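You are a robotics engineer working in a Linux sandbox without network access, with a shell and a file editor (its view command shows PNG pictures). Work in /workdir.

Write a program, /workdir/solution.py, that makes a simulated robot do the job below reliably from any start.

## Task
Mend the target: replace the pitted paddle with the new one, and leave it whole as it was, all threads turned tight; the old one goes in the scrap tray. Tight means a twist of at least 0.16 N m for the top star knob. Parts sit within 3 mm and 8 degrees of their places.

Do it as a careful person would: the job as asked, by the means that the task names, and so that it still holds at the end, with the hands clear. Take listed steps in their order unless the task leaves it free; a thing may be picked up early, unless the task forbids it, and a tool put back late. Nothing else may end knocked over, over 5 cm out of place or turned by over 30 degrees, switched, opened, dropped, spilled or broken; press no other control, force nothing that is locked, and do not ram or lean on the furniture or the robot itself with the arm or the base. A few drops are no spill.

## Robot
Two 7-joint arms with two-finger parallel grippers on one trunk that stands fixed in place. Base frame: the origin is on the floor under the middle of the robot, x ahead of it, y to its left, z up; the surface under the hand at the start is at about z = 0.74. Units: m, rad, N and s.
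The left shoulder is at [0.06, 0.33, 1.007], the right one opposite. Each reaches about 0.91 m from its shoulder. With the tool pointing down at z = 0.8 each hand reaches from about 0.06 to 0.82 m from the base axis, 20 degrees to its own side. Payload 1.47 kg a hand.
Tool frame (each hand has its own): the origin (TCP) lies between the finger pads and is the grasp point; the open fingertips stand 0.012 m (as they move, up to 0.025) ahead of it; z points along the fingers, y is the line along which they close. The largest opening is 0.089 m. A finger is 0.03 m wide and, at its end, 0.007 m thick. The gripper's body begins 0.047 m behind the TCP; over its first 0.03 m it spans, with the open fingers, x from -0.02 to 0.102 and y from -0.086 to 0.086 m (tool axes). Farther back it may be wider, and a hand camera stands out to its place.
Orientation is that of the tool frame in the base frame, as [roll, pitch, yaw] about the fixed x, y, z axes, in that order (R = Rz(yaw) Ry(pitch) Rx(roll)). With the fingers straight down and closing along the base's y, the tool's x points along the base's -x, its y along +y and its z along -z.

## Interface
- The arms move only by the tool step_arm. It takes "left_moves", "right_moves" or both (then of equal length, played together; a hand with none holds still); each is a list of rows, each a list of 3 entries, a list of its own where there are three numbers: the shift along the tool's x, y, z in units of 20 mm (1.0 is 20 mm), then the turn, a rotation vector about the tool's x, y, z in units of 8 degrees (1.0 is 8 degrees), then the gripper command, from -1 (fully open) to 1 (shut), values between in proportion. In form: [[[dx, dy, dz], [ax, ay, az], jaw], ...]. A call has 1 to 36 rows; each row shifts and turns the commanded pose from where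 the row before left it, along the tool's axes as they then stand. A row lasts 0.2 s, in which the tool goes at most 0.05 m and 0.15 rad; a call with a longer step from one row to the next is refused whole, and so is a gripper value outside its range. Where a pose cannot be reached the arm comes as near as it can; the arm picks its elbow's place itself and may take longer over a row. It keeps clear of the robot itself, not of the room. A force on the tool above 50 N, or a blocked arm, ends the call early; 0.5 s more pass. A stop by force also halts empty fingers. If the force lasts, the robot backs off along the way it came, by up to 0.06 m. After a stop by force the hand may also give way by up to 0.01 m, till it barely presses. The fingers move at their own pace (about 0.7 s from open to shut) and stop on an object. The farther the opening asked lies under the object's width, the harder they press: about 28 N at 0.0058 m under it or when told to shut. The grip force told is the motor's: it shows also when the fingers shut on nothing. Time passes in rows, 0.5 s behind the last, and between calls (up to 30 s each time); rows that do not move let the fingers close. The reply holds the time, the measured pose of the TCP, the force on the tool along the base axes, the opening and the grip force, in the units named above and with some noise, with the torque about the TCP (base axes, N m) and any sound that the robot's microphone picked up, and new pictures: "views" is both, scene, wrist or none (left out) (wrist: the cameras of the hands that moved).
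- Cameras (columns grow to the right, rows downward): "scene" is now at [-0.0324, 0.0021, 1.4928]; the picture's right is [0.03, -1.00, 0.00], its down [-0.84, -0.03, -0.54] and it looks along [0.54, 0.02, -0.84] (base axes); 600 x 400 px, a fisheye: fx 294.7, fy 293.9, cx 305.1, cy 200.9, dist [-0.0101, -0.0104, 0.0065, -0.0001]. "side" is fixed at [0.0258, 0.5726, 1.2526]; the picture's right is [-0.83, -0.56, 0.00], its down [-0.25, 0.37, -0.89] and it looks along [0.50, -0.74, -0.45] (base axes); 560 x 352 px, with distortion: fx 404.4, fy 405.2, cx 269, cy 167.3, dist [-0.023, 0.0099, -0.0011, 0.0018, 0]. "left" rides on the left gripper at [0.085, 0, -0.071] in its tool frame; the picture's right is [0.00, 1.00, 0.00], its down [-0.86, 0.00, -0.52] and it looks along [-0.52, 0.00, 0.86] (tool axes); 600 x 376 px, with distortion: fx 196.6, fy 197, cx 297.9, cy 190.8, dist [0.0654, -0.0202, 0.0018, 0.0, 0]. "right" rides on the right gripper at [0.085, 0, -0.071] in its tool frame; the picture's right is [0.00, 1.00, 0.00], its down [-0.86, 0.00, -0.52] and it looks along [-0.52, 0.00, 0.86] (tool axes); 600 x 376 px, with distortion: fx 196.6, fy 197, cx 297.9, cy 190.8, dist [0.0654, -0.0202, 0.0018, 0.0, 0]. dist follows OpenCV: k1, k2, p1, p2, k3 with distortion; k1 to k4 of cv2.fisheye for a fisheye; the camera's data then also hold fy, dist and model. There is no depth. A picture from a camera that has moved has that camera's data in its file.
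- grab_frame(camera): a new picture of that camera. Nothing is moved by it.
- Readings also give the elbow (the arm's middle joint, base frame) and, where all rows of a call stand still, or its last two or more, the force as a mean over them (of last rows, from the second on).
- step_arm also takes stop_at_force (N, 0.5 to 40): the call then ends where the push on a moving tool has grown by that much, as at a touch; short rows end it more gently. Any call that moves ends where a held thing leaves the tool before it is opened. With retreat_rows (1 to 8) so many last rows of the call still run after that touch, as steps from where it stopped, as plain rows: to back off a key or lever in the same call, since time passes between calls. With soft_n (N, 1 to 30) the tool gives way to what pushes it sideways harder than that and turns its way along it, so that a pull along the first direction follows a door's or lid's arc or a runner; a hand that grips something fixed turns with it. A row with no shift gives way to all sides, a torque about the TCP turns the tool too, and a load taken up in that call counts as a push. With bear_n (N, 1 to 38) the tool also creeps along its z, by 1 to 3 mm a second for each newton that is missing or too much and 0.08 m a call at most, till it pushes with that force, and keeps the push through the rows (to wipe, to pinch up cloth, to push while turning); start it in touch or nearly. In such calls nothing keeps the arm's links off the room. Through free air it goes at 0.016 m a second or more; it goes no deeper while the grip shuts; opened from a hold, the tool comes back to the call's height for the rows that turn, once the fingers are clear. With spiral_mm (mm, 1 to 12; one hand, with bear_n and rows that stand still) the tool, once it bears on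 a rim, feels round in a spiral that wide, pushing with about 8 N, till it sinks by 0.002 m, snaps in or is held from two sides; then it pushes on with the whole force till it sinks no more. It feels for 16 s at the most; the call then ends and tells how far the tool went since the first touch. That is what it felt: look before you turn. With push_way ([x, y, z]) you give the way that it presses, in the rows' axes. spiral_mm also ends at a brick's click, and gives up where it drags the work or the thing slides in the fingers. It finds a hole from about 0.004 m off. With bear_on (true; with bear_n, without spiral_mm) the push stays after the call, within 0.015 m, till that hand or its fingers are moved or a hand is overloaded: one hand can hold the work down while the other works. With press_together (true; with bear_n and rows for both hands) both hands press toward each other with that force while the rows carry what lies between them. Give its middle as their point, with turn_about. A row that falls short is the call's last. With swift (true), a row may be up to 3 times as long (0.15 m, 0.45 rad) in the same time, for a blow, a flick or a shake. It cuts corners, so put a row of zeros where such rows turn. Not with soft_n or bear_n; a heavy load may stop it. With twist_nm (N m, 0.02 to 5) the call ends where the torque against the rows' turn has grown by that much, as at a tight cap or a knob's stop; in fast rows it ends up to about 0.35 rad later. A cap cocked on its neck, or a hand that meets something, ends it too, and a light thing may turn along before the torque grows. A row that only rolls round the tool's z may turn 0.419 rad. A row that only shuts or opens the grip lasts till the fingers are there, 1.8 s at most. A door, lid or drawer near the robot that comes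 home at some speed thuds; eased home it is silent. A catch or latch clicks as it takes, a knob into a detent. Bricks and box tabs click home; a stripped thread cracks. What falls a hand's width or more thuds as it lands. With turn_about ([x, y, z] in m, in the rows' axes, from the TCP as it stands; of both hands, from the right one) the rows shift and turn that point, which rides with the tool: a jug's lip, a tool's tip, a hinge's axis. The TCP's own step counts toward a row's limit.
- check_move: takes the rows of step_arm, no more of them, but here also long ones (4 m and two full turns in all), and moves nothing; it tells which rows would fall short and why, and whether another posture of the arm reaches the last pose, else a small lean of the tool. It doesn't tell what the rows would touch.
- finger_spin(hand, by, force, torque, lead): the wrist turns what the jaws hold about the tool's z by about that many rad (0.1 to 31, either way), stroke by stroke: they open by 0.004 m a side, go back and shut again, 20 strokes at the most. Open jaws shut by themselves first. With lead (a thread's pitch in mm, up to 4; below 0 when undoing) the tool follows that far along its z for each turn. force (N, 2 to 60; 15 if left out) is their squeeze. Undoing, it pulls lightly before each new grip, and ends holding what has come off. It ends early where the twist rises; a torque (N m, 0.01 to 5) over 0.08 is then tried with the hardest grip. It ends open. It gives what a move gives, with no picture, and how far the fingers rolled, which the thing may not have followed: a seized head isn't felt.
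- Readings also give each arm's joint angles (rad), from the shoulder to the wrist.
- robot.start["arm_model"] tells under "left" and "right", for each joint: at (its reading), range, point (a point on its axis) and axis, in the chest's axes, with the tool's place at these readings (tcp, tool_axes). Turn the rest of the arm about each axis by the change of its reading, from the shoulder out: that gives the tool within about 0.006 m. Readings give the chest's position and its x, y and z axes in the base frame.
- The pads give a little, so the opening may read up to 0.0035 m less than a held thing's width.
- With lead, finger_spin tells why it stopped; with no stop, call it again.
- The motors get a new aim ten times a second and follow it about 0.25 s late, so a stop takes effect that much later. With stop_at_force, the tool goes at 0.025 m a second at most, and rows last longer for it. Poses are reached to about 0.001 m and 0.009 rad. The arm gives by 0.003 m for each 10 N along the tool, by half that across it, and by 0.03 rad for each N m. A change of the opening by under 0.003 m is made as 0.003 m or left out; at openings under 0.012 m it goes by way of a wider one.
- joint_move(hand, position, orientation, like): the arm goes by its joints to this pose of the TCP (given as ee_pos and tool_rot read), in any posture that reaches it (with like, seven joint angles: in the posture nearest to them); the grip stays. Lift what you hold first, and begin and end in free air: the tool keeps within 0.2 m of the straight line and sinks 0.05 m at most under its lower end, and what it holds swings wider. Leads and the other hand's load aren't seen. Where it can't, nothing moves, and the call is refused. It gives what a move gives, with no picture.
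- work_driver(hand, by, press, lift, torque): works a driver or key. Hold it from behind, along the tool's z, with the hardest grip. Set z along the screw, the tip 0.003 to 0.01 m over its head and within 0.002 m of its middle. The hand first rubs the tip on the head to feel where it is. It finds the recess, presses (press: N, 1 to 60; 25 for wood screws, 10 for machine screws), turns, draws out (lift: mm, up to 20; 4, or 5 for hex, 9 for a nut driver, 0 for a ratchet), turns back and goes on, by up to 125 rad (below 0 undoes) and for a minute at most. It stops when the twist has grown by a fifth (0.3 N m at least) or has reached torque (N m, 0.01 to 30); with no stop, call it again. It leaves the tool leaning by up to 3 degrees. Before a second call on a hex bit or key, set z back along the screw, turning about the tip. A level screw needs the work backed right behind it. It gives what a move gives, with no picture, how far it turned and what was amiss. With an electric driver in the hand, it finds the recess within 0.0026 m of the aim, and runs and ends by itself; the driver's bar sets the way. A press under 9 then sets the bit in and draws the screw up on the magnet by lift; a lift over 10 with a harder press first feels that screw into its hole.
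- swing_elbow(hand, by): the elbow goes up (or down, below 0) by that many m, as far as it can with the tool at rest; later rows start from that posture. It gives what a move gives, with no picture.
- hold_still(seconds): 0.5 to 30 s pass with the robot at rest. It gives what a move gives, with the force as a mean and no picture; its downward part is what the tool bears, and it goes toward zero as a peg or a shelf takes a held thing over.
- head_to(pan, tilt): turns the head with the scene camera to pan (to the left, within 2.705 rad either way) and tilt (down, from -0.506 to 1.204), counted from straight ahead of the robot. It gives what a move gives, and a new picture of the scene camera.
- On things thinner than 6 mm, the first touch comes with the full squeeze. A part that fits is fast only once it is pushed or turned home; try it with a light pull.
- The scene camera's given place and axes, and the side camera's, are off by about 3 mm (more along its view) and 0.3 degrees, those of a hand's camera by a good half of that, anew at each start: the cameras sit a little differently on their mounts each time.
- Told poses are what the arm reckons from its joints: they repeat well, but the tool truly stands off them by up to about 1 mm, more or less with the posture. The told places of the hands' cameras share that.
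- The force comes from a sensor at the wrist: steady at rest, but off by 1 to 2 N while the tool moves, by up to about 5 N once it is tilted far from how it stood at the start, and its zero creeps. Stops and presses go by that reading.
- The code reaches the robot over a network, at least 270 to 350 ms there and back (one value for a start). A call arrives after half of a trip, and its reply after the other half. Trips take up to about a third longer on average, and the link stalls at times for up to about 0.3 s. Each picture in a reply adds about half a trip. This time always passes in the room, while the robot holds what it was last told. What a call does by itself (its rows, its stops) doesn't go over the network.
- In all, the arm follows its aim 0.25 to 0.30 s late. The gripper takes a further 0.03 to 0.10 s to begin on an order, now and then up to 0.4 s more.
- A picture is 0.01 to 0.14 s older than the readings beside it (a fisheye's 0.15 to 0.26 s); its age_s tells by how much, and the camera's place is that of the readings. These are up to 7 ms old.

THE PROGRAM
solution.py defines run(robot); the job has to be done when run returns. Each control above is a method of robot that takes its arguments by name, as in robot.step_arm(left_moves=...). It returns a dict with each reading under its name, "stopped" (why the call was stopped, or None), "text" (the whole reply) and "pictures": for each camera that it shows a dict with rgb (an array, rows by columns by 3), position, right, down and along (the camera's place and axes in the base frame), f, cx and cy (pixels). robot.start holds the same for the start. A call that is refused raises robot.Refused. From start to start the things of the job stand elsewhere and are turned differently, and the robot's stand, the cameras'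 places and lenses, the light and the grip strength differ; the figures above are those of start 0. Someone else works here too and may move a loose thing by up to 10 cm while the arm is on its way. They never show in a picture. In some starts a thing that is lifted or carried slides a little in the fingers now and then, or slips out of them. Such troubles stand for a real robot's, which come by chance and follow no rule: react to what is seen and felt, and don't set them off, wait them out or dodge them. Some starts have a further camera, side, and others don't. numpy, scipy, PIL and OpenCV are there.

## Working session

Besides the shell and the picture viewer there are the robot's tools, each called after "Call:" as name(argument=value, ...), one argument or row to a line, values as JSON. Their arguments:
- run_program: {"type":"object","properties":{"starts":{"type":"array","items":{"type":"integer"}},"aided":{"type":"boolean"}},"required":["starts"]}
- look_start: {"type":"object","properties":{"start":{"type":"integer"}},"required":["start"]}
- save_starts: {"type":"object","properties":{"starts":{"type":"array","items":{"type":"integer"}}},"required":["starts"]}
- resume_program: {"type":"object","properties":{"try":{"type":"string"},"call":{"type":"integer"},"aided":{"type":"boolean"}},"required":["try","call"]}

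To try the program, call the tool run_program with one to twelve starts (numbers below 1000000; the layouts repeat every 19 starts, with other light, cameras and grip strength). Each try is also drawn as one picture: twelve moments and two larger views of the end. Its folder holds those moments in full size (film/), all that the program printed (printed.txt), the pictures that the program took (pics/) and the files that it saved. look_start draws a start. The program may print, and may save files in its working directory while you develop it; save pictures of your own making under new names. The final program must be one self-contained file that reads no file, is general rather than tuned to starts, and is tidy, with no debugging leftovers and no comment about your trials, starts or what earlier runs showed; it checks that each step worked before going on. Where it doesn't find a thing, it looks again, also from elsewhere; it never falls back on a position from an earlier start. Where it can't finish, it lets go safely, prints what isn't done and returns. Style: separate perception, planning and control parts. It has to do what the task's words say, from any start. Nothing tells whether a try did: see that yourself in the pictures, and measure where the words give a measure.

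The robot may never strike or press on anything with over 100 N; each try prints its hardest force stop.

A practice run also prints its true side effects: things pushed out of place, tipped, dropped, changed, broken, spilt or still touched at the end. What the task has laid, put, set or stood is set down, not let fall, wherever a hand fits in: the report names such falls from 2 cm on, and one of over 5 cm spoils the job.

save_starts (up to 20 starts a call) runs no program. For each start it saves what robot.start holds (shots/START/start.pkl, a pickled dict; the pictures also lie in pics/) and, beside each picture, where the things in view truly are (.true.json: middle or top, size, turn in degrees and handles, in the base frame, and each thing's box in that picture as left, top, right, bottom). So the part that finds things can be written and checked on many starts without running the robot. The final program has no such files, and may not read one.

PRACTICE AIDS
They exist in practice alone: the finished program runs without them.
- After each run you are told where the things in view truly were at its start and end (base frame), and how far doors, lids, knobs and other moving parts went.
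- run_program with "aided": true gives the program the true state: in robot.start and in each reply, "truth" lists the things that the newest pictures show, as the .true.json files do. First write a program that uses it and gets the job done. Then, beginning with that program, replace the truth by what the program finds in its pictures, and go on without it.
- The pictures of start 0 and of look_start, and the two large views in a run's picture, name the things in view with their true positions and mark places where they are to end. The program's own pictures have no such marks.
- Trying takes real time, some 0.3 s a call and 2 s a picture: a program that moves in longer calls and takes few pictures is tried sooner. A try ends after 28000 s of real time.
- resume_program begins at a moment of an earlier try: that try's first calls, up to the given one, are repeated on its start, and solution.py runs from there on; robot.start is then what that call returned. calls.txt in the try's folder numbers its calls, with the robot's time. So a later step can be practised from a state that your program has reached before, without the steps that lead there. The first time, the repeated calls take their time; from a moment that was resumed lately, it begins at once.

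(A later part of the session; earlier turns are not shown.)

```bash
cd /workdir; sed -n 1,300p src/70_job.py
```

```text
# ============================================================================
# The job
# ============================================================================

SURVEY_HEIGHT = 1.10
SURVEY_POSES = (0.32, -0.36, -15), (0.33, 0.0, 0), (0.54, -0.06, 180), (0.55, -0.42, 180)
RIGHT_REST = pointing_down((0.32, -0.36, SURVEY_HEIGHT), -15)
RIGHT_POSTURE = [1.1, -0.6, -0.4, 2.0, -0.3, 1.7, -2.4]
LEFT_POSTURE = [0.8, -0.3, -0.2, 1.8, 0.0, 1.6, -2.5]
LEFT_REST = pointing_down((0.38, 0.48, 1.12), 0)
MEETING = level(0.45, -0.03, 1.02, 90)
DISC_UPRIGHT = MEETING @ shift(DISC_AT + 0.017) @ turn(Y, -90)
DISC_FLAT = DISC_UPRIGHT @ turn(Z, 90)
STROKE, BRISK, GENTLE, TIGHT = 280.0, 12.0, 6.0, 0.255
GIVE = 0.00012
ATTEMPTS = 8


class Job:
    def __init__(self, robot):
        self.robot = robot
        self.right, self.left = Arm(robot, "right"), Arm(robot, "left")
        self.scene = Scene()
        self.held, self.grip, self.grasp, self.passed = None, None, None, None
        self.mislaid, self.doubted, self.failed_grasps = set(), set(), []
        self.knob_tight, self.leeway = True, np.zeros(3)

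    def steps(self):
        return [("find the target and the new paddle", self.prepare),
                ("unscrew the knob", lambda: self.take_off("knob")),
                ("take off the yellow paddle", lambda: self.take_off("yellow paddle")),
                ("take off the sleeve", lambda: self.take_off("upper sleeve")),
                ("put the pitted paddle in the scrap tray", lambda: self.scrap("pitted paddle")),
                ("put on the new paddle", lambda: self.put_on("new paddle")),
                ("put back the sleeve", lambda: self.put_on("upper sleeve")),
                ("put back the yellow paddle", lambda: self.put_on("yellow paddle")),
                ("screw the knob on tight", self.screw_on),
                ("check the scrap tray", self.inspect_tray),
                ("check the target", self.inspect_target)]

    def do(self):
        """Works through the steps; returns those that are not done."""
        steps = self.steps()
        while steps and self.attempt(*steps[0]):
            steps.pop(0)
        self.mislaid.clear()
        self.attempt("let go and draw back", self.withdraw)
        return [title for title, _ in steps]

    def attempt(self, title, step):
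        for _ in range(ATTEMPTS):
            try:
                self.recover()
                for name in KINDS:
                    if name in self.mislaid:
                        self.locate(name)
                step()
                return True
            except (Setback, self.robot.Refused) as trouble:
                print(f"Trying to {title}: {trouble}")
        return False

    def recover(self):
        """Gives up a part that has left the hand or is caught, and brings the hand up with care."""
        right = self.right
        if self.passed:
            self.empty_left()
        self.send_left_home()
        if self.held:
            self.scene.put(self.held, right.pose @ self.grip)
            if not self.grasp.fits(right.width) or self.held == "knob" and "knob" in self.scene.stack:
                self.abandon()
        if right.place[2] < TRAVEL - 0.01:
            if self.grasp and not self.held:
                right.grip(self.grasp.opening)
            if not right.rise(TRAVEL, (6, 9)):
                if self.held:
                    self.abandon()
                raise Setback("the hand is caught")
        if right.strayed and right.rise(SURVEY_HEIGHT, (6,)):
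            right.reposture(RIGHT_REST, RIGHT_POSTURE)

    def abandon(self):
        self.mislaid.add(self.held)
        self.let_go()

    def withdraw(self):
        if self.held:
            self.park()
        self.right.travel(RIGHT_REST)

    # ---- Looking ----

    def view(self):
        view = View(self.right.picture(), self.scene.mount, self.right.body)
        if self.held:
            self.scene.put(self.held, self.right.pose @ self.grip)
        return view

    def view_from(self, place, yaw):
        place = within_reach(place)
        if self.scene.backdrop:
            place[2] = np.clip(self.scene.backdrop.height(place) + 0.12, place[2], SURVEY_HEIGHT)
        self.right.travel(pointing_down(place, yaw))
        return self.view()

    def survey(self, ahead=0.0):
        """Views of the whole table, from its near side and from its far side."""
        return [self.view_from((x + ahead, y, SURVEY_HEIGHT), yaw) for x, y, yaw in SURVEY_POSES]

    def circle_stand(self):
        place = (*self.scene.post(0)[:2], TRAVEL)
        yaws = [bearing(place) - turned for turned in (25, 125, 225)]
        return [self.view_from(place, yaw) for yaw in sorted(yaws, key=lambda yaw: abs(yaw - self.right.yaw))]

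    def look_near(self, name, middle, turned, also=()):
        """Searches round a place with two views from either side of it."""
        yaw = bearing(middle) - 20 - turned
        views = [self.view_from(carry(level(*middle[:2], TRAVEL, yaw), (0, side, 0)), yaw) for side in (-0.07, 0.07)]
        area = [(value - 0.2, value + 0.2) for value in middle[:2]]
        return self.scene.choose(name, [*also, *self.scene.candidates(name, views, area)], views)

    def locate(self, name):
        """Finds a thing anew: on the post or round its last place, and then all over the table."""
        scene = self.scene
        on_post = []
        if name in SEATS and name in scene.things:
            on_post = [level(*scene.seat(name)[:2, 3], height, heading(scene.pose(name)))
                       for height in (scene.seat(name)[2, 3], scene.post(POST_TOP + 0.01)[2])]
        if not any(self.look_near(name, middle, turned, on_post)
                   for turned, ahead in ((0, 0.0), (120, 0.06)) for middle in self.likely_places(name, ahead)):
            raise Setback(f"the {name} is not to be found")
        self.mislaid.discard(name)
        self.doubted.add(name)

    def likely_places(self, name, ahead):
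        """Where to look for a thing: at its last place and all over the table; a doubted place comes last."""
        last = [self.scene.things[name].middle] if name in self.scene.things else []
        if name not in self.doubted:
            yield from last
        for pose in self.scene.candidates(name, self.survey(ahead))[:3]:
            yield carry(pose, KINDS[name].shape.middle)
        if name in self.doubted:
            yield from last

    def watch(self):
        """A view in which the stand must still be in its place."""
        view = self.view()
        if self.scene.has_left("stand", view):
            self.mislaid.add("stand")
            raise Setback("the stand is not where it was")
        return view

    def confirm(self, name, views):
        if not self.scene.confirm(name, views):
            self.mislaid.add(name)
            raise Setback(f"the {name} is not where it was")

    def check_grip(self, view):
        """Measures how the held part lies in the fingers."""
        if not self.grasp.fits(self.right.width):
            raise Setback(f"the {self.held} is not in the fingers")
        grip = self.scene.grip_on(self.held, view, self.right.pose, self.grip)
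        if grip is not None:
            self.grip = grip

    def prepare(self):
        scene = self.scene
        self.left.reposture(LEFT_REST, LEFT_POSTURE)
        self.right.reposture(RIGHT_REST, RIGHT_POSTURE)
        for ahead in (0.0, 0.06, 0.12):
            views = self.survey(ahead)
            if scene.find_stand(views) and scene.calibrate(self.circle_stand()):
                break
        else:
            raise Setback("the target is not to be found")
        for view in views:
            view.pose = view.told @ scene.mount
        for name in ("tray", "new paddle", "block"):
            scene.choose(name, scene.candidates(name, views), views)
        scene.map_table(views)
        for name in ("tray", "new paddle"):
            if name not in scene.things:
                self.locate(name)

    # ---- Handling parts ----

    def planned_grasp(self, name, clutter=()):
        self.grasp = choose_grasp(self.scene, name, self.right.yaw, clutter, self.failed_grasps)
        if self.grasp is None:
            self.mislaid.add(name)
            raise Setback(f"there is no room to grip the {name}")
        return grip_frame(self.scene, name) @ self.grasp.local

    def go_above(self, tool, opening=None):
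        target = overhead(tool)
        if opening not in (None, self.right.opening) or not np.allclose(target, self.right.aim, atol=1e-4):
            self.right.travel(target, opening)

    def close_on(self, name):
        """Looks at a part from above and from close by, and shuts the fingers on it."""
        scene = self.scene
        tool = self.planned_grasp(name)
        self.go_above(pointing_down(within_reach(tool[:3, 3]), tool_yaw(tool)), self.grasp.opening)
        views, clutter = [self.watch()], []
        if name in scene.stack:
            self.confirm("stand", views)
        self.confirm(name, views)
        if name not in scene.stack:
            self.hover(self.planned_grasp(name), 0.06)
            views.append(self.view())
            scene.update_block(scene.things[name].place, views)
            if name in self.doubted:
                scene.choose(name, [scene.pose(name)], views)
            self.confirm(name, views)
            clutter = [Clutter(views, scene.besides(), scene.things[name].place)]
        tool = self.planned_grasp(name, clutter)
        self.failed_grasps.append(self.grasp)
        self.hover(tool, 0.03 if name in scene.stack else 0.04)
        if not self.reach_for(tool):
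            self.mislaid.add(name)
            raise Setback(f"the fingers did not get hold of the {name}")
        self.held, self.grip, self.failed_grasps = name, inv(self.grasp.local), []
        self.doubted.discard(name)

    def reach_for(self, tool):
        """Feels the last of the way to a grasp and shuts the fingers; tells whether they have the part."""
        right = self.right
        if right.feel(right.trimmed(tool), 4) and np.linalg.norm(right.place - tool[:3, 3]) > 0.002:
            return False
        right.grip(0.0)
        return self.grasp.fits(right.width)

    def hover(self, tool, distance):
        """Brings the open hand to a distance short of a grasp."""
        right, target = self.right, tool @ shift(z=-distance)
        if abs(wrist_yaw(target) - right.yaw) > 25 or np.linalg.norm((target - right.aim)[:2, 3]) > 0.03:
            self.go_above(target, self.grasp.opening)
        if abs(right.opening - self.grasp.opening) > 0.002:
            right.grip(self.grasp.opening)
        right.move(target, 0.03)

    def lift(self):
        """Draws the held part straight up, slowly till it is clear of what was round it."""
        right, name = self.right, self.held
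        rise = 0.02
        if name in self.scene.stack:
            rise = self.scene.post(POST_TOP + 0.004 + KINDS[name].half)[2] - (right.aim @ self.grip)[2, 3]
        if not right.rise(right.aim[2, 3] + max(rise, 0.004), (5, 9)):
            self.abandon()
            raise Setback(f"the {name} is caught")
        self.go_above(right.aim)
        self.scene.put(name, right.pose @ self.grip)
        if not self.grasp.fits(right.width):
            raise Setback(f"the {name} did not come along")

    def grip_deeper(self):
        """Takes a part that the fingertips only just hold to a place close by with more room, and grips it anew."""
        right, name = self.right, self.held
        step = short_carry(self.scene, name, right.aim, self.grasp.opening)
        if step is not None and not right.feel(shift(z=LOW_CARRY) @ right.aim, 5):
            moved = step @ right.aim @ self.grip
            self.lower(level(*moved[:2, 3], 0, heading(moved)) @ resting(name, self.grip))
            self.close_on(name)

    def pick(self, name):
        if self.held != name:
            self.close_on(name)
            if self.grasp.depth < FIRM_DEPTH and name not in self.scene.stack:
                self.grip_deeper()
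            if name == "knob" and name in self.scene.stack:
                self.unscrew()
            self.lift()

    def let_go(self):
        name, self.held = self.held, None
        self.scene.put(name, self.right.pose @ self.grip)
        self.right.grip(self.grasp.opening)

    def leave(self, name, pose):
        """Opens the hand, draws it out along the fingers, and makes sure that the part has stayed at that pose."""
        right = self.right
        self.let_go()
        self.scene.put(name, pose)
        right.move(right.aim @ shift(z=-0.05), 0.02)
        if name in self.scene.stack:
            self.go_above(right.aim)
        self.confirm(name, [self.view()])
        self.go_above(right.aim)

    def set_down(self, pose):
        self.go_above(pose @ inv(self.grip))
        self.lower(pose)

    def lower(self, pose):
        right, name, tool = self.right, self.held, pose @ inv(self.grip)
        right.move(shift(z=LOW_CARRY) @ tool, 0.035)
        if not right.feel(shift(z=0.008) @ tool, 3):
```

```bash
cd /workdir; sed -n 301,600p src/70_job.py
```

```text
            right.feel(shift(z=-0.012) @ tool, 2, 0.002)
        if not right.stopped or right.place[2] > tool[2, 3] + 0.007:
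            self.scene.bare[self.scene.plan.cells(carry(pose, extent(name)))] = False
            raise Setback(f"the {name} did not come down on a clear surface")
        self.leave(name, pose)

    def park(self):
        scene, name = self.scene, self.held
        for _ in range(4):
            pose = choose_spot(scene, name, self.grip, self.grasp.opening, self.right.yaw)
            if pose is None:
                break
            self.go_above(pose @ inv(self.grip))
            view = self.watch()
            self.check_grip(view)
            scene.mark_clutter(view, scene.things[name])
            if spot_is_free(scene, name, pose):
                return self.set_down(pose)
        scene.map_table(self.survey())
        raise Setback(f"there is no free place for the {name}")

    def take_off(self, name):
        if name in self.scene.stack or self.held == name:
            self.pick(name)
            self.park()

    def in_tray(self, name):
        corners = carry(inv(self.scene.pose("tray")) @ self.scene.pose(name), KINDS[name].shape.corners)
        return np.all(np.abs(corners[:, :2]) < TRAY_HALF) and corners[:, 2].min() < TRAY_FLOOR + 0.008

    def scrap(self, name):
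        scene = self.scene
        if self.held == name or not self.in_tray(name):
            self.pick(name)
            self.go_above(spot_in_tray(scene, name, self.grip) @ inv(self.grip))
            view = self.watch()
            self.check_grip(view)
            self.confirm("tray", [view])
            self.set_down(spot_in_tray(scene, name, self.grip))
            self.confirm("tray", [self.view()])
        if not self.in_tray(name):
            raise Setback(f"the {name} does not lie in the tray")

    def pass_to_left(self):
        """Gives a paddle that was picked up flat to the left hand, which takes its disc and rolls it upright."""
        right, left, name = self.right, self.left, self.held
        flat = max((MEETING @ turn(X, roll) for roll in (-90, 90)), key=lambda pose: tilt(pose @ inv(self.grip)))
        right.travel(flat @ inv(self.grip))
        self.check_grip(self.view())
        right.move(flat @ inv(self.grip))
        left.opening = 0.03
        left.move(DISC_FLAT @ shift(z=-0.07))
        if left.feel(DISC_FLAT, 4):
            raise Setback(f"the left hand met something on its way to the {name}")
        left.grip(0.0)
        if not left.pinches:
            raise Setback(f"the left hand missed the {name}")
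        self.let_go()
        self.passed = name
        right.move(right.aim @ shift(z=-0.065))
        left.move(DISC_UPRIGHT)
        self.scene.put(name, MEETING)

    def take_from_left(self):
        right, left, scene, name = self.right, self.left, self.scene, self.passed
        self.grasp = min(grasps_for(name, MEETING, True), key=lambda grasp: grasp.cost)
        for _ in range(3):
            right.travel(scene.pose(name) @ self.grasp.local @ shift(z=-0.06), self.grasp.opening)
            view = self.view()
            view.hands.append(left.body)
            if not scene.confirm(name, [view]):
                continue
            if self.reach_for(scene.pose(name) @ self.grasp.local):
                self.held, self.grip, self.passed = name, inv(self.grasp.local), None
                return self.send_left_home()
            right.grip(self.grasp.opening)
        raise Setback(f"the {name} cannot be taken from the left hand")

    def empty_left(self):
        """The left hand lowers what it holds onto a free place, and lets go."""
        left, name = self.left, self.passed
        self.right.move(shift(z=SURVEY_HEIGHT - self.right.aim[2, 3]) @ self.right.aim)
        self.right.travel(RIGHT_REST)
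        spot = choose_spot(self.scene, name, inv(self.grasp.local), 0.03, 0)
        if left.pinches and spot is not None:
            above = pointing_down((*carry(spot, (DISC_AT / 2, 0, 0))[:2], MEETING[2, 3]), heading(spot) % 180 - 90)
            left.move(above)
            left.feel(shift(z=TABLE + DISC_AT - above[2, 3]) @ above, 3)
            left.grip(0.03)
            left.move(above, 0.015)
            self.scene.put(name, spot)
        self.passed = None
        self.mislaid.add(name)

    def send_left_home(self):
        left = self.left
        if left.opening < OPEN and gap(left.aim, LEFT_REST)[0] > 0.01:
            left.grip(0.03)
            left.move(left.aim @ shift(z=-0.08))
            left.reposture(LEFT_REST, LEFT_POSTURE)

    # ---- Work at the post ----

    def bring_over_post(self, name):
        """Fetches a part and holds it over the post, upright; returns the pose in which it will sit."""
        scene = self.scene
        self.pick(name)
        if self.grasp.makeshift or needs_righting(name, self.grip):
            self.park()
            self.mislaid.add(name)
            raise Setback(f"the {name} lay awkwardly and has to be picked up anew")
        if is_paddle(name) and abs(self.grip[2, 2]) < 0.5:
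            self.pass_to_left()
            self.take_from_left()
        for looked in (False, True):
            seat = scene.seat(name)
            if not is_paddle(name):
                seat = spun(seat, bearing(seat[:3, 3]) - 15 - tool_yaw(seat @ inv(self.grip)))
            if not looked:
                self.go_above(seat @ inv(self.grip))
                view = self.watch()
                self.check_grip(view)
                self.confirm("stand", [view])
        return seat

    def slide_on(self, seat, slack):
        """Lowers the held part onto the post as far as its seat, or as far as the post lets the palm come."""
        right, top = self.right, self.scene.post(POST_TOP)[2]
        seated = seat @ inv(self.grip)
        entry = top + KINDS[self.held].half - seat[2, 3]
        short = top - PALM + 0.003 + 0.021 * np.sin(np.radians(tilt(seated))) - seated[2, 3]
        right.move(shift(z=entry + 0.014) @ seated, 0.015)
        right.feel(right.trimmed(shift(z=entry + 0.004) @ seated), 3)
        forces = [4, 7, 10]
        while True:
            before = right.place[2]
            right.feel(shift(z=seated[2, 3] + max(short, -0.005) - right.aim[2, 3]) @ right.aim, 3)
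            if right.place[2] < seated[2, 3] + max(short, 0) + slack:
                return
            on_rim = right.place[2] > seated[2, 3] + entry - 0.005
            if on_rim or right.place[2] > before - 0.002:
                if not forces:
                    raise Setback(f"the {self.held} does not go down the post")
                right.seek_hole(forces.pop(0), 4 if on_rim else 1.5)

    def put_on(self, name):
        if self.held == name or name not in self.scene.stack:
            seat = self.bring_over_post(name)
            self.slide_on(seat, 0.003)
            self.watch()
            self.leave(name, seat)
        if name not in self.scene.stack:
            raise Setback(f"the {name} is not on the post")
        if is_paddle(name):
            self.true_up(name)

    def askew(self, name):
        return abs(wrap(heading(self.scene.pose(name)) - heading(self.scene.seat(name))))

    def true_up(self, name):
        """Swings a paddle on the post back into line, by closing the fingers on its disc where it belongs."""
        right, scene = self.right, self.scene
        if self.askew(name) < 3:
            return
        swing = np.clip(wrap(heading(scene.seat(name)) - heading(scene.pose(name))), -20, 20)
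        line = level(*scene.seat(name)[:3, 3], heading(scene.pose(name)) + swing)
        tool = line @ shift(DISC_AT, 0, tip_reach(0.0)) @ turn(Z, 180) @ DOWN
        self.go_above(tool, 0.07)
        if not right.feel(tool, 3):
            right.grip(0.013)
            right.grip(0.005)
            right.grip(0.02)
            scene.put(name, line)
        self.go_above(line @ turn(Z, 180) @ shift(z=0.03) @ DOWN)
        self.confirm(name, [self.view()])
        if self.askew(name) >= 3:
            raise Setback(f"the {name} is not in line yet")

    def regrip_knob(self, yaw):
        """Lets go of the knob, turns the hand to a yaw, and grips again on the post's axis."""
        right, axis = self.right, self.ease_axis()
        start = pointing_down((*axis[:2], right.aim[2, 3]), right.yaw)
        poses = [right.aim] + right.line(right.aim, start) + right.arc(start, yaw - right.yaw, right.ROLL)
        poses += poses[-1:] * 2
        right.run(poses, [self.grasp.girth + 0.012] * (len(poses) - 1) + [0.0])
        if not self.grasp.fits(right.width):
            raise Setback("the knob is not between the fingers")
        self.ease_axis()

    def ease_axis(self):
        """The axis about which to turn the knob; it gives way to the sideways push that the hand feels."""
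        self.leeway = np.clip(self.leeway + GIVE * self.right.force * (1, 1, 0), -0.003, 0.003)
        return self.scene.post(0) + self.leeway

    def comes_off(self):
        """Tries the gripped knob with a light pull."""
        right, before, height = self.right, self.right.aim, self.right.place[2]
        for _ in range(1 + (right.force[2] > 1.5)):
            right.feel(shift(z=0.007) @ before, 3, 0.0015)
            if right.place[2] > height + 0.003:
                return True
        right.move(before)
        return False

    def unscrew(self):
        """Turns the knob stroke by stroke, till a light pull lifts it."""
        right = self.right
        last, turned = bearing(right.place) - 15, 0.0
        self.knob_tight = False
        while turned < 2 * THREAD_TURNS * 360:
            stroke = max(last - right.yaw, 0)
            seized = right.follow(right.arc(right.aim, stroke, BRISK, THREAD_PITCH),
                                  twist_nm=0.2 if turned > 90 else 0.5)
            turned += stroke
            if self.comes_off():
                return
            if seized:
                break
            self.regrip_knob(last - STROKE)
        raise Setback("the knob does not come off")

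    def screw_on(self):
        right, scene, name = self.right, self.scene, "knob"
        seat = self.bring_over_post(name)
        start = shift(z=scene.post(POST_TOP - THREAD_LEAD_IN + KNOB_HALF)[2] - seat[2, 3]) @ seat
        self.slide_on(start, 0.002)
        turned, hitches, full = 0.0, 0, THREAD_TURNS * 360
        while turned < 1.5 * full and hitches < 3 and not self.knob_tight:
            yaw, step = right.yaw, BRISK if 0 < turned < full - 180 - STROKE else GENTLE
            stopped = right.follow(right.arc(right.aim, -STROKE, step)[:36], bear_n=3, twist_nm=0.1)
            turned, hitches = turned + yaw - right.yaw, hitches + stopped
            self.regrip_knob(bearing(right.place) - 15)
            self.knob_tight = stopped and turned > 0.75 * full and self.tighten()
        if not self.knob_tight:
            raise Setback("the knob does not run down its thread")
        self.let_go()
        scene.put(name, scene.seat(name))
        self.go_above(right.aim)

    def tighten(self):
        """Turns the gripped knob on in small steps, till the twist is well over what counts as tight."""
        right = self.right
        right.follow([right.aim] * 8, [self.grasp.girth + 0.012] * 8)
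        unloaded = right.torque
        right.grip(0.0)
        for step in range(20):
            right.follow(right.arc(right.aim, -2.0, 2.0) * 4)
            if right.torque - unloaded > TIGHT:
                return True
            if step > 5 and right.torque - unloaded < 0.05:
                break
        return False

    def inspect_tray(self):
        if not self.held:
            middle = self.scene.things["tray"].place
            view = self.view_from((*middle[:2], TRAVEL), bearing(middle) - 25)
            self.confirm("tray", [view])
            self.confirm("pitted paddle", [view])
        self.scrap("pitted paddle")

    def inspect_target(self):
        scene = self.scene
        if not scene.calibrate(self.circle_stand()):
            self.mislaid.add("stand")
            raise Setback("the stand is not where it was")
        for name in ("new paddle", "yellow paddle"):
            self.true_up(name)
        for name in AS_MENDED:
            if (name not in scene.stack or abs(scene.pose(name)[2, 3] - scene.seat(name)[2, 3]) > 0.003
                    or is_paddle(name) and self.askew(name) > 8):
                raise Setback(f"the {name} is not in its place")


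def run(robot):
    undone = Job(robot).do()
    if undone:
        print("Not done: " + "; ".join(undone))
```

```bash
cd /workdir; cat dev/tr.sh; for r in 63 60 66 69; do echo "=== $r"; grep -E "DROP|NO YAW|MAKESHIFT|PRINT" runs/030_start$r/trace.txt | cut -c1-260; done
```

```text
#!/bin/sh
# tr.sh run t0 t1 [width]
awk -v a=$2 -v b=$3 '$1+0>=a && $1+0<=b' /workdir/runs/$1/trace.txt | grep -v " off " | sed 's/bring_over_post/bop/; s/stop_at_force/saf/; s/  */ /g; s/(right hand): force the row.s lin.*/f/' | cut -c1-${4:-190}
=== 63
 190.1 DROP knob [([0.375, -0.092, 0.755], -11.0, 62)] [ 0.3971 -0.0616  0.7401]
 255.8 DROP yellow paddle [([0.28, -0.176, 0.019], -157.0, 173)] (0.215, -0.27)
 356.9 PRINT Trying to put sleeve: the yellow paddle is not to be found
 377.0 PRINT Trying to put sleeve: the right arm did not get where it was sent
 484.2 PRINT Trying to put sleeve: the yellow paddle is not to be found
 503.5 PRINT Trying to put sleeve: the right arm did not get where it was sent
 617.5 PRINT Trying to put sleeve: the yellow paddle is not to be found
 636.7 PRINT Trying to put sleeve: the right arm did not get where it was sent
 742.5 PRINT Trying to put sleeve: the yellow paddle is not to be found
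 761.8 PRINT Trying to put sleeve: the right arm did not get where it was sent
 772.5 PRINT Not done: put sleeve; put the pitted paddle in the scrap tray; put on the new paddle; put back the sleeve; put back the yellow paddle; screw the knob on tight; check the scrap tray; check the target
=== 60
 191.6 DROP knob [([0.364, 0.036, 0.756], 95.0, 90)] [0.3246 0.0364 0.7402]
 253.8 DROP yellow paddle [([0.265, -0.189, 0.759], 1.0, 8)] (0.225, -0.19)
 285.4 PRINT Trying to put sleeve: the right arm did not get where it was sent
 321.5 DROP upper sleeve [([0.377, 0.094, 0.752], 135.0, 90)] [0.3846 0.0844 0.7402]
 423.1 PRINT Trying to put back the sleeve: there is no room to grip the upper sleeve
 530.5 PRINT Trying to put back the sleeve: there is no room to grip the upper sleeve
 591.0 PRINT Trying to put back the sleeve: the right arm did not get where it was sent
 641.8 PRINT Trying to put back the sleeve: the right arm did not get where it was sent
 729.9 PRINT Trying to put back the sleeve: there is no room to grip the upper sleeve
 789.1 PRINT Trying to put back the sleeve: the right arm did not get where it was sent
 836.1 PRINT Trying to put back the sleeve: the right arm did not get where it was sent
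 884.2 PRINT Trying to put back the sleeve: the right arm did not get where it was sent
 890.4 PRINT Not done: put back the sleeve; put back the yellow paddle; screw the knob on tight; check the scrap tray; check the target
=== 66
 184.0 DROP knob [([0.435, 0.036, 0.754], -84.0, 0)] [0.4341 0.0359 0.7401]
 219.9 NO YAW
 248.3 NO YAW
 455.3 PRINT Trying to screw the knob on tight: the fingers did not get hold of the knob
=== 69
 170.8 PRINT Trying to put knob: the right arm did not get where it was sent
 180.0 PRINT Trying to put knob: the right arm did not get where it was sent
 181.4 PRINT Trying to put knob: it found no way there; nothing moved
 183.5 PRINT Trying to put knob: the right arm did not get where it was sent
 188.3 PRINT Trying to put knob: it found no way there; nothing moved
 195.7 PRINT Trying to put knob: the right arm did not get where it was sent
 203.1 PRINT Trying to put knob: it found no way there; nothing moved
 210.5 PRINT Trying to put knob: the right arm did not get where it was sent
 218.2 PRINT Trying to let go and draw back: it found no way there; nothing moved
 226.3 PRINT Trying to let go and draw back: the right arm did not get where it was sent
 260.7 PRINT Not done: put knob; put yellow; put sleeve; put the pitted paddle in the scrap tray; put on the new paddle; put back the sleeve; put back the yellow paddle; screw the knob on tight; check the scrap tray; check the target
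```

```bash
cd /workdir; cat dev/shim.py
```

```text
# ---------------- dev shim (never in the final file) ----------------
import pickle as _pk, traceback as _tb, time as _tm, sys as _sys, builtins as _bi
np.set_printoptions(precision=4, suppress=True, linewidth=220)
_LOG = open('trace.txt', 'w', buffering=1); _STATE = {'t': 0.0, 'truth': {}}
def _say(*a): _bi.print('%6.1f' % _STATE['t'], *a, file=_LOG)
def print(*a):
    _say('PRINT', *a); _STATE['n'] = _STATE.get('n', 0) + 1; _STATE['n'] < 3 and _bi.print('%.0f' % _STATE['t'], *a)
_RESUME = None
class _Rec:
    def __init__(s, r):
        s._r = r; s.start = r.start; s.Refused = r.Refused; s._f = open('rec.pkl', 'wb'); _pk.dump(('start', {}, r.start), s._f); s._n = 0
        s._old = []
        if _RESUME:
            f = open('/workdir/runs/%s/rec.pkl' % _RESUME[0], 'rb'); s._old = [_pk.load(f) for _ in range(_RESUME[1] + 1)]
            s.start = s._old[0][2]; s._f = open('rec.pkl', 'wb'); _pk.dump(s._old[0], s._f)
    def __getattr__(s, name):
        def call(**kw):
            s._n += 1
            try:
                if s._n < len(s._old):
                    assert s._old[s._n][0] == name, (s._n, name); rep = s._old[s._n][2]
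                    if isinstance(rep, str): raise s.Refused(rep)
                else: rep = getattr(s._r, name)(**kw)
            except s.Refused as e:
                _pk.dump((name, kw, str(e)), s._f); _say('REFUSED', name, e); raise
            _pk.dump((name, kw, rep), s._f); s._f.flush()
            _STATE['t'] = rep.get('time_s', _STATE['t'])
            if name == 'grab_frame':
                _STATE['truth'] = [t for t in rep.get('truth', []) if 'centre' in t and 'yaw' in t]
            else:
                h = 'left' if 'left_moves' in kw or kw.get('hand') == 'left' else 'right'
                who = [f.name for f in _tb.extract_stack()[:-1] if f.name not in ('call', 'follow', 'run', 'attempt', 'do', '<lambda>', '<module>', 'run_path', '_run_code', '_run_module_code', '_run_module_as_main', 'wrapped', '_main')][-3:]
                opts = {k: v for k, v in kw.items() if not k.endswith('moves') and k not in ('push_way', 'position', 'orientation', 'like', 'hand')}
                extra = ' / '.join(l for l in rep['text'].split('\n') if not l.startswith(('left_', 'right_', 'chest', 'head', 'truth', 'time', 'left j', 'right j')))
                _say('#%d' % s._n, '.'.join(who), h[0], len(kw.get(h + '_moves', [])), opts or '', np.array(rep[h + '_ee_pos']), 'F', rep[h + '_contact_force'], 'Tz', rep[h + '_ft_torque'][2], 'w', rep[h + '_grip_width'], extra[:130].replace('stopped in row', 'STOP').replace('the force on the tool changed by as much as was asked; the commanded pose now lies on', 'force'))
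            return rep
        return call
_NAMES = {'stand': 'target stand', 'block': 'wooden peg block', 'tray': 'scrap tray', 'knob': 'top star knob', 'upper sleeve': 'brass sleeve', 'lower sleeve': 'brass sleeve'}
def _err(name, pose):
    c = carry(pose, (0.0405, 0, 0) if is_paddle(name) else (0, 0, {'stand': 0.086, 'block': 0.025, 'tray': 0.015}.get(name, 0)))
    T = [t for t in _STATE['truth'] if t['name'] == _NAMES.get(name, name)]
    if not T: return 'at %s yaw %.1f tilt %.1f' % (pose[:3, 3], heading(pose), tilt(pose))
    t = min(T, key=lambda t: np.linalg.norm(c - t['centre']))
    return 'at %s err %s yaw %.1f/%.0f tilt %.1f/%.0f' % (pose[:3, 3].round(3), ((c - t['centre']) * 1000).round(1), heading(pose), t['yaw'], tilt(pose), t['tilt'])
def _hook(cls, meth, after):
    f = getattr(cls, meth)
    def wrapped(*a, **k):
        r = f(*a, **k); after(r, *a); return r
    setattr(cls, meth, wrapped)
_hook(Scene, 'refine', lambda r, s, name, pose, views, *x: _say('   refine', name, len(views), '%.2f' % r[1], _err(name, r[0])))
_hook(Scene, 'calibrate', lambda r, s, v: _say('   calibrate', r, untwist(s.mount) * [1e3, 1e3, 1e3, 1, 1, 1], *['\n          %s %s' % (n, _err(n, s.pose(n))) for n in ['stand'] + s.stack]))
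_hook(Scene, 'grip_on', lambda r, s, name, view, tool, grip: _say('   grip_on', name, 'NONE' if r is None else 'change %s share %.2f %s' % (np.r_[(r - grip)[:3, 3] * 1000, untwist(r @ inv(grip))[3:]].round(1), agreement([view], Body(KINDS[name].shape, tool @ r), s.besides(name))[0], _err(name, tool @ r))))
_hook(Job, 'planned_grasp', lambda r, s, name, cl=None: _say('   grasp', name, 'clutter %.4f' % clearance(r, s.grasp.opening, cl, False) if cl else '', 'back %.3f' % clearance(r, s.grasp.opening, [s.scene.backdrop], False), 'cost %.1f open %.3f%s' % (s.grasp.cost, s.grasp.opening, ' MAKESHIFT lean %.0f' % (180 - tilt(r)) if s.grasp.makeshift else ''), s.grasp.local[:3, 3], 'yaw %.0f' % wrist_yaw(r), 'room %.4f' % clearance(r, s.grasp.opening, s.scene.besides(name))))
_hook(Arm, 'follow', lambda r, s, *a: _say('      off', (untwist(inv(s.aim) @ s.pose)[3:]).round(1), ((s.place - s.aim[:3, 3]) * 1000).round(1)))
_hook(Job, 'attempt', lambda r, s, title, step: _say('=====', title, r))
_CASES = open('cases.pkl', 'wb')
def _case(cls, meth):
    f = getattr(cls, meth)
    def wrapped(s, *a):
        state = ({n: b.pose for n, b in s.things.items()}, list(s.stack), s.mount)
        enc = lambda x: ('view', x.n, x.pose) if isinstance(x, View) else [enc(y) for y in x] if isinstance(x, list) else x
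        r = f(s, *a); _pk.dump((meth, [enc(x) for x in a], state, r), _CASES); _CASES.flush(); return r
    setattr(cls, meth, wrapped)
_case(Scene, 'refine'); _case(Scene, 'grip_on')
_hook(Job, 'view', lambda r, s: setattr(r, 'n', s.robot._n))
_main = run
def run(robot):
    t0 = _tm.process_time()
    try: _main(_Rec(robot))
    except Exception: _say('CRASH', _tb.format_exc()); _bi.print('CRASH')
    _say('END cpu %.0f' % (_tm.process_time() - t0))
```

```bash
cd /workdir; dev/tr.sh 030_start69 140 262 230
```

```text
 143.2 #49 pick.unscrew.regrip_knob r 16 [ 0.532 -0.1033 0.9413] F [0.4, -0.3, 0.4] Tz 0.02 w 0.0332 
 148.9 #50 _put.pick.unscrew r 24 {'twist_nm': 0.2} [ 0.5314 -0.1028 0.9425] F [0.1, 0.8, 0.1] Tz -0.04 w 0.0332 
 150.4 #51 unscrew.comes_off.feel r 5 {'saf': 3} [ 0.5314 -0.1028 0.9425] F [-0.2, 0.2, 0.2] Tz -0.04 w 0.0332 STOP 3 f
 151.5 #52 unscrew.comes_off.move r 1 [ 0.5314 -0.1028 0.9425] F [0.0, 0.1, 0.1] Tz -0.04 w 0.0332 
 156.3 #53 pick.unscrew.regrip_knob r 16 [ 0.5318 -0.103 0.9424] F [0.9, -0.1, 0.2] Tz -0.03 w 0.0337 
 162.1 #54 _put.pick.unscrew r 24 {'twist_nm': 0.2} [ 0.5319 -0.1034 0.9429] F [0.0, 0.2, 0.3] Tz -0.01 w 0.0337 
 164.1 #55 unscrew.comes_off.feel r 5 {'saf': 3} [ 0.5318 -0.1032 0.9501] F [0.0, -0.1, 0.0] Tz -0.01 w 0.0337 
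 165.3 #56 rise.<genexpr>.feel r 1 {'saf': 5} [ 0.5315 -0.1035 0.9538] F [0.0, -0.2, 0.0] Tz -0.01 w 0.0337 
 166.8 #57 lift.go_above.travel r 3 [ 0.5321 -0.1035 0.9849] F [0.0, -0.1, -0.1] Tz -0.01 w 0.0337 
 170.8 #58 _put.go_above.travel r 18 [ 0.5037 -0.001 0.9845] F [0.6, -1.2, -0.1] Tz -0.11 w 0.0337 right hand out of reach, approached as far as the arm can: row 14 (row 14: the arm is stretched; short by 0.005 m and 0.052 rad)
 170.8 PRINT Trying to put knob: the right arm did not get where it was sent
 172.4 #59 rise.<genexpr>.feel r 24 {'saf': 6} [ 0.5021 -0.0018 0.9929] F [0.4, -1.3, -0.1] Tz -0.11 w 0.0337 right hand out of reach, approached as far as the arm can: row 3 (row 3: the arm is stretched; short by 0.006 m and 0.0 
 176.0 #60 recover.reposture r 0 [ 0.3202 -0.3602 1.0999] F [0.1, 0.0, 0.1] Tz -0.01 w 0.0337 
 180.0 #61 _put.go_above.travel r 15 [0.4848 0.0099 0.9913] F [1.2, -1.2, -0.1] Tz -0.13 w 0.0337 right hand out of reach, approached as far as the arm can: row 15 (row 15: the arm is stretched; short by 0.028 m and 0.087 rad)
 180.0 PRINT Trying to put knob: the right arm did not get where it was sent
 181.4 #62 rise.<genexpr>.feel r 22 {'saf': 6} [0.4837 0.0089 0.9979] F [1.2, -1.1, -0.3] Tz -0.13 w 0.0337 right hand out of reach, approached as far as the arm can: row 2 (row 2: the arm is stretched; short by 0.004 m and 0.0 ra
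 181.4 REFUSED joint_move it found no way there; nothing moved
 181.4 PRINT Trying to put knob: it found no way there; nothing moved
 183.5 #64 _put.go_above.travel r 3 [0.4948 0.0332 0.8827] F [1.2, -1.1, -0.3] Tz -0.13 w 0.0337 
 183.5 PRINT Trying to put knob: the right arm did not get where it was sent
 186.8 #65 rise.<genexpr>.feel r 21 {'saf': 6} [0.4929 0.0316 0.935 ] F [1.2, -1.1, -0.4] Tz -0.12 w 0.0337 right hand out of reach, approached as far as the arm can: row 12 (row 12: the arm is stretched; short by 0.006 m and 0.0 
 188.3 #66 rise.<genexpr>.feel r 23 {'saf': 6} [0.4914 0.0307 0.9442] F [1.2, -1.2, -0.3] Tz -0.14 w 0.0337 right hand out of reach, approached as far as the arm can: row 3 (row 3: the arm is stretched; short by 0.006 m and 0.0 ra
 188.3 REFUSED joint_move it found no way there; nothing moved
 188.3 PRINT Trying to put knob: it found no way there; nothing moved
 194.4 #68 rise.<genexpr>.feel r 23 {'saf': 6} [0.4914 0.0296 0.8288] F [1.1, -1.2, -0.4] Tz -0.13 w 0.0337 
 195.7 #69 _put.go_above.travel r 1 [0.4925 0.0306 0.8291] F [1.4, -1.1, -0.3] Tz -0.13 w 0.0337 
 195.7 PRINT Trying to put knob: the right arm did not get where it was sent
 201.5 #70 rise.<genexpr>.feel r 32 {'saf': 6} [0.4917 0.0302 0.9415] F [1.2, -1.1, -0.4] Tz -0.13 w 0.0337 right hand out of reach, approached as far as the arm can: row 24 (row 24: the arm is stretched; short by 0.005 m and 0.0 
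 203.1 #71 rise.<genexpr>.feel r 23 {'saf': 6} [0.4901 0.0287 0.95 ] F [1.4, -1.1, -0.2] Tz -0.12 w 0.0337 right hand out of reach, approached as far as the arm can: row 3 (row 3: the arm is stretched; short by 0.006 m and 0.0 rad
 203.1 REFUSED joint_move it found no way there; nothing moved
 203.1 PRINT Trying to put knob: it found no way there; nothing moved
 209.3 #73 rise.<genexpr>.feel r 24 {'saf': 6} [0.4904 0.0285 0.8349] F [1.3, -1.2, -0.4] Tz -0.12 w 0.0337 
 210.5 #74 _put.go_above.travel r 1 [0.493 0.0322 0.8353] F [1.3, -1.1, -0.2] Tz -0.12 w 0.0337 
 210.5 PRINT Trying to put knob: the right arm did not get where it was sent
 210.5 ===== put knob False
 216.4 #75 rise.<genexpr>.feel r 30 {'saf': 6} [0.4913 0.0306 0.9492] F [1.3, -0.9, -0.4] Tz -0.1 w 0.0337 right hand out of reach, approached as far as the arm can: row 24 (row 24: the arm is stretched; short by 0.006 m and 0.0 r
 218.2 #76 rise.<genexpr>.feel r 24 {'saf': 6} [0.4892 0.0295 0.9622] F [1.1, -0.8, -0.5] Tz -0.11 w 0.0337 right hand out of reach, approached as far as the arm can: row 4 (row 4: the arm is stretched; short by 0.006 m and 0.0 ra
 218.2 REFUSED joint_move it found no way there; nothing moved
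 218.2 PRINT Trying to let go and draw back: it found no way there; nothing moved
 224.1 #78 rise.<genexpr>.feel r 23 {'saf': 6} [0.4903 0.0315 0.8479] F [1.3, -0.9, -0.1] Tz -0.1 w 0.0337 
 226.3 #79 park.go_above.travel r 5 [ 0.4161 -0.1577 0.8453] F [-0.3, 0.1, 0.0] Tz -0.02 w 0.0337 
 226.3 PRINT Trying to let go and draw back: the right arm did not get where it was sent
 232.9 #80 rise.<genexpr>.feel r 28 {'saf': 6} [ 0.4168 -0.1568 0.9855] F [-0.1, 0.1, 0.0] Tz -0.01 w 0.0337 
 238.4 #81 rise.<genexpr>.feel r 23 {'saf': 6} [ 0.4169 -0.1575 1.1 ] F [0.0, -0.1, 0.0] Tz -0.02 w 0.0337 
 241.0 #82 recover.reposture r 0 [ 0.3198 -0.3602 1.0993] F [0.0, 0.0, -0.1] Tz -0.01 w 0.0337 
 243.2 #83 park.go_above.travel r 6 [ 0.42 -0.1568 0.9854] F [0.0, -0.4, 0.2] Tz -0.01 w 0.0337 
 243.2 refine stand 1 0.99 at [ 0.533 -0.104 0.74 ] err [ 0.9 -1.1 0.5] yaw -54.5/-54 tilt 0.0/0
 243.2 grip_on knob change [ 0.1 -1. -0.8 -0.3 1.7 -20.2] share 0.79 at [ 0.42 -0.158 0.964] err [-0.4 -0.8 0.4] yaw -40.0/22 tilt 1.8/0
 245.8 #85 set_down.go_above.travel r 3 [ 0.4199 -0.1551 0.9848] F [0.0, 0.0, 0.1] Tz -0.02 w 0.0337 
 247.7 #86 set_down.lower.move r 5 [ 0.4199 -0.1551 0.8298] F [-0.3, -0.1, -0.2] Tz -0.01 w 0.0337 
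 250.7 #87 set_down.lower.feel r 10 {'saf': 3} [ 0.4196 -0.1549 0.7826] F [0.1, -0.3, 0.2] Tz -0.01 w 0.0337 
 252.7 #88 set_down.lower.feel r 10 {'saf': 2} [ 0.42 -0.1548 0.7755] F [0.0, -0.4, 0.8] Tz -0.02 w 0.0337 STOP 6 f
 254.1 #89 leave.let_go.grip r 1 [ 0.42 -0.1548 0.7755] F [0.1, -0.2, 0.3] Tz -0.02 w 0.0519 
 255.7 #90 lower.leave.move r 3 [ 0.4189 -0.1553 0.8253] F [-0.1, -0.2, 0.3] Tz -0.02 w 0.0519 
 255.7 refine knob 1 0.98 at [ 0.421 -0.157 0.754] err [ 0.5 -1.6 -0.5] yaw -58.2/2 tilt 0.7/0
 258.4 #92 leave.go_above.travel r 6 [ 0.4184 -0.1544 0.9848] F [-0.1, -0.4, 0.1] Tz -0.02 w 0.0519 
 260.7 #93 withdraw.travel r 6 [ 0.3199 -0.3604 1.1001] F [0.2, -0.2, 0.3] Tz -0.01 w 0.0519 
 260.7 ===== let go and draw back True
 260.7 PRINT Not done: put knob; put yellow; put sleeve; put the pitted paddle in the scrap tray; put on the new paddle; put back the sleeve; put back the yellow paddle; screw the knob on tight; check the scrap tray; check the tar
 260.7 END cpu 15
```

```bash
cd /workdir; dev/tr.sh 030_start63 225 400 230 | grep -v refine
```

```text
 225.7 #76 close_on.reach_for.feel r 6 {'saf': 4} [ 0.4759 -0.1962 0.9084] F [0.3, -0.6, 0.4] Tz -0.01 w 0.0384 
 227.2 #77 close_on.reach_for.grip r 1 [ 0.4755 -0.1961 0.9085] F [-1.2, -0.3, 0.4] Tz -0.01 w 0.0198 
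 229.8 #78 rise.<genexpr>.feel r 9 {'saf': 5} [ 0.4752 -0.1962 0.952 ] F [0.3, -0.6, -0.8] Tz -0.02 w 0.0198 
 231.3 #79 lift.go_above.travel r 3 [ 0.4755 -0.1958 0.9849] F [0.2, -0.4, -0.7] Tz -0.02 w 0.0198 
 238.6 #80 _put.go_above.travel r 32 [ 0.2176 -0.2714 0.9851] F [0.2, -0.3, -0.8] Tz -0.02 w 0.0198 
 240.2 #81 _put.move r 4 [ 0.2169 -0.271 0.8208] F [0.1, -0.5, -0.6] Tz -0.03 w 0.0198 
 242.7 #82 _put.feel r 8 {'saf': 3} [ 0.2172 -0.2717 0.7796] F [0.1, -0.6, -0.6] Tz -0.02 w 0.0198 
 244.0 #83 _put.let_go.grip r 1 [ 0.2173 -0.2718 0.7798] F [0.0, -0.6, 0.3] Tz -0.02 w 0.0285 heard: thud
 245.9 #84 _put r 5 [ 0.2173 -0.2718 0.7798] F [0.1, -0.7, 0.3] Tz -0.02 w 0.0285 heard: thud
 253.9 #85 rise.<genexpr>.feel r 36 {'saf': 6} [ 0.2168 -0.2714 0.9603] F [0.1, -0.4, 0.1] Tz -0.02 w 0.0285 
 255.8 #86 rise.<genexpr>.feel r 5 {'saf': 6} [ 0.2169 -0.2714 0.9856] F [0.0, -0.8, 0.2] Tz -0.03 w 0.0285 
 255.8 DROP yellow paddle [([0.28, -0.176, 0.019], -157.0, 173)] (0.215, -0.27)
 255.8 ===== put yellow True
 264.4 #88 look_near.view_from.travel r 36 [ 0.2732 -0.3098 0.9847] F [0.5, -0.1, 0.3] Tz -0.03 w 0.0285 
 266.1 #89 look_near.view_from.travel r 4 [ 0.2797 -0.3138 0.9849] F [-0.1, -0.5, 0.3] Tz -0.02 w 0.0285 
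 274.7 #91 look_near.view_from.travel r 36 [ 0.2326 -0.2047 0.9847] F [0.2, -0.5, 0.1] Tz -0.02 w 0.0285 
 277.2 #92 look_near.view_from.travel r 8 [ 0.2216 -0.1802 0.985 ] F [0.0, -0.6, 0.4] Tz -0.02 w 0.0285 
 280.4 #94 survey.view_from.travel r 6 [ 0.3201 -0.3602 1.1004] F [-0.1, -0.4, 0.3] Tz -0.02 w 0.0285 
 283.6 #96 survey.view_from.travel r 9 [0.3297 0.0008 1.0998] F [0.6, -0.9, 0.0] Tz -0.01 w 0.0285 
 289.3 #98 survey.view_from.travel r 22 [ 0.54 -0.0599 1.1 ] F [-0.1, -0.7, 0.1] Tz -0.01 w 0.0285 
 292.6 #100 survey.view_from.travel r 9 [ 0.5505 -0.4198 1.0994] F [0.8, 0.1, 0.2] Tz 0.0 w 0.0285 
 299.9 #102 look_near.view_from.travel r 23 [ 0.6847 -0.1173 0.9848] F [0.1, -0.4, 0.3] Tz -0.02 w 0.0285 
 301.9 #104 look_near.view_from.travel r 3 [ 0.6437 -0.0225 0.9846] F [0.5, -0.4, -0.1] Tz -0.01 w 0.0285 
 304.9 #106 look_near.view_from.travel r 3 [ 0.6825 -0.11 0.9845] F [0.2, -0.4, 0.4] Tz -0.02 w 0.0285 
 307.0 #108 look_near.view_from.travel r 3 [ 0.6404 -0.0163 0.9848] F [-0.1, -0.6, 0.1] Tz -0.02 w 0.0285 
 310.6 #110 look_near.view_from.travel r 2 [ 0.6718 -0.0821 0.9851] F [0.3, -0.7, 0.4] Tz -0.02 w 0.0285 
 313.4 #112 look_near.view_from.travel r 3 [0.6257 0.0108 0.9847] F [0.2, -0.6, 0.2] Tz -0.02 w 0.0285 
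 318.6 #114 look_near.view_from.travel r 14 [ 0.2466 -0.2138 0.9849] F [0.1, -0.6, 0.3] Tz -0.02 w 0.0285 
 320.5 #116 look_near.view_from.travel r 2 [ 0.2697 -0.2639 0.9851] F [0.2, -0.3, 0.1] Tz -0.01 w 0.0285 
 324.9 #118 survey.view_from.travel r 12 [ 0.3808 -0.3599 1.0998] F [0.2, -0.4, 0.3] Tz -0.02 w 0.0285 
 328.9 #120 survey.view_from.travel r 9 [ 0.3909 -0.001 1.1 ] F [0.1, -0.6, 0.2] Tz -0.02 w 0.0285 
 335.4 #122 survey.view_from.travel r 22 [ 0.5995 -0.0605 1.1007] F [0.0, -0.7, 0.3] Tz -0.01 w 0.0285 
 339.4 #124 survey.view_from.travel r 9 [ 0.6104 -0.4196 1.1 ] F [0.2, -0.8, 0.6] Tz -0.02 w 0.0285 
 344.8 #126 look_near.view_from.travel r 10 [ 0.645 -0.0251 0.9857] F [0.0, -0.4, 0.1] Tz -0.02 w 0.0285 
 346.7 #128 look_near.view_from.travel r 2 [ 0.6801 -0.104 0.9856] F [0.0, -0.7, 0.2] Tz -0.02 w 0.0285 
 349.8 #130 look_near.view_from.travel r 3 [ 0.6416 -0.0188 0.9856] F [0.1, -0.5, 0.2] Tz -0.01 w 0.0285 
 351.8 #132 look_near.view_from.travel r 2 [ 0.6776 -0.0975 0.986 ] F [-0.1, -1.3, -0.1] Tz -0.03 w 0.0285 
 354.9 #134 look_near.view_from.travel r 3 [ 0.6386 -0.0135 0.9856] F [0.2, -0.7, -0.2] Tz -0.02 w 0.0285 
 356.9 #136 look_near.view_from.travel r 3 [ 0.6765 -0.0951 0.9852] F [0.1, -0.1, -0.1] Tz -0.01 w 0.0285 
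 356.9 PRINT Trying to put sleeve: the yellow paddle is not to be found
 365.9 #138 look_near.view_from.travel r 29 [ 0.2797 -0.3148 0.9855] F [0.3, -0.5, -0.2] Tz -0.02 w 0.0285 
 374.6 #140 look_near.view_from.travel r 36 [ 0.2326 -0.205 0.9849] F [0.1, -0.6, 0.0] Tz -0.01 w 0.0285 
 377.0 #141 look_near.view_from.travel r 8 [ 0.2239 -0.1817 0.9861] F [0.4, -0.9, -0.3] Tz -0.02 w 0.0285 right hand out of reach, approached as far as the arm can: row 8 (row 8: joint 1, 7 at its end (1 is at the shoulder); short
 377.0 PRINT Trying to put sleeve: the right arm did not get where it was sent
 382.5 #142 rise.<genexpr>.feel r 23 {'saf': 6} [ 0.2241 -0.1815 1.0997] F [0.0, -0.6, -0.3] Tz -0.02 w 0.0285 
 386.7 #143 recover.reposture r 0 [ 0.3198 -0.3603 1.1004] F [0.4, -0.4, 0.1] Tz -0.02 w 0.0285 
 394.8 #144 look_near.view_from.travel r 36 [ 0.285 -0.3195 0.9987] F [0.4, -0.7, 0.0] Tz -0.02 w 0.0285 
 396.7 #145 look_near.view_from.travel r 5 [ 0.2796 -0.3138 0.9849] F [0.5, -1.1, 0.1] Tz -0.01 w 0.0285 
```

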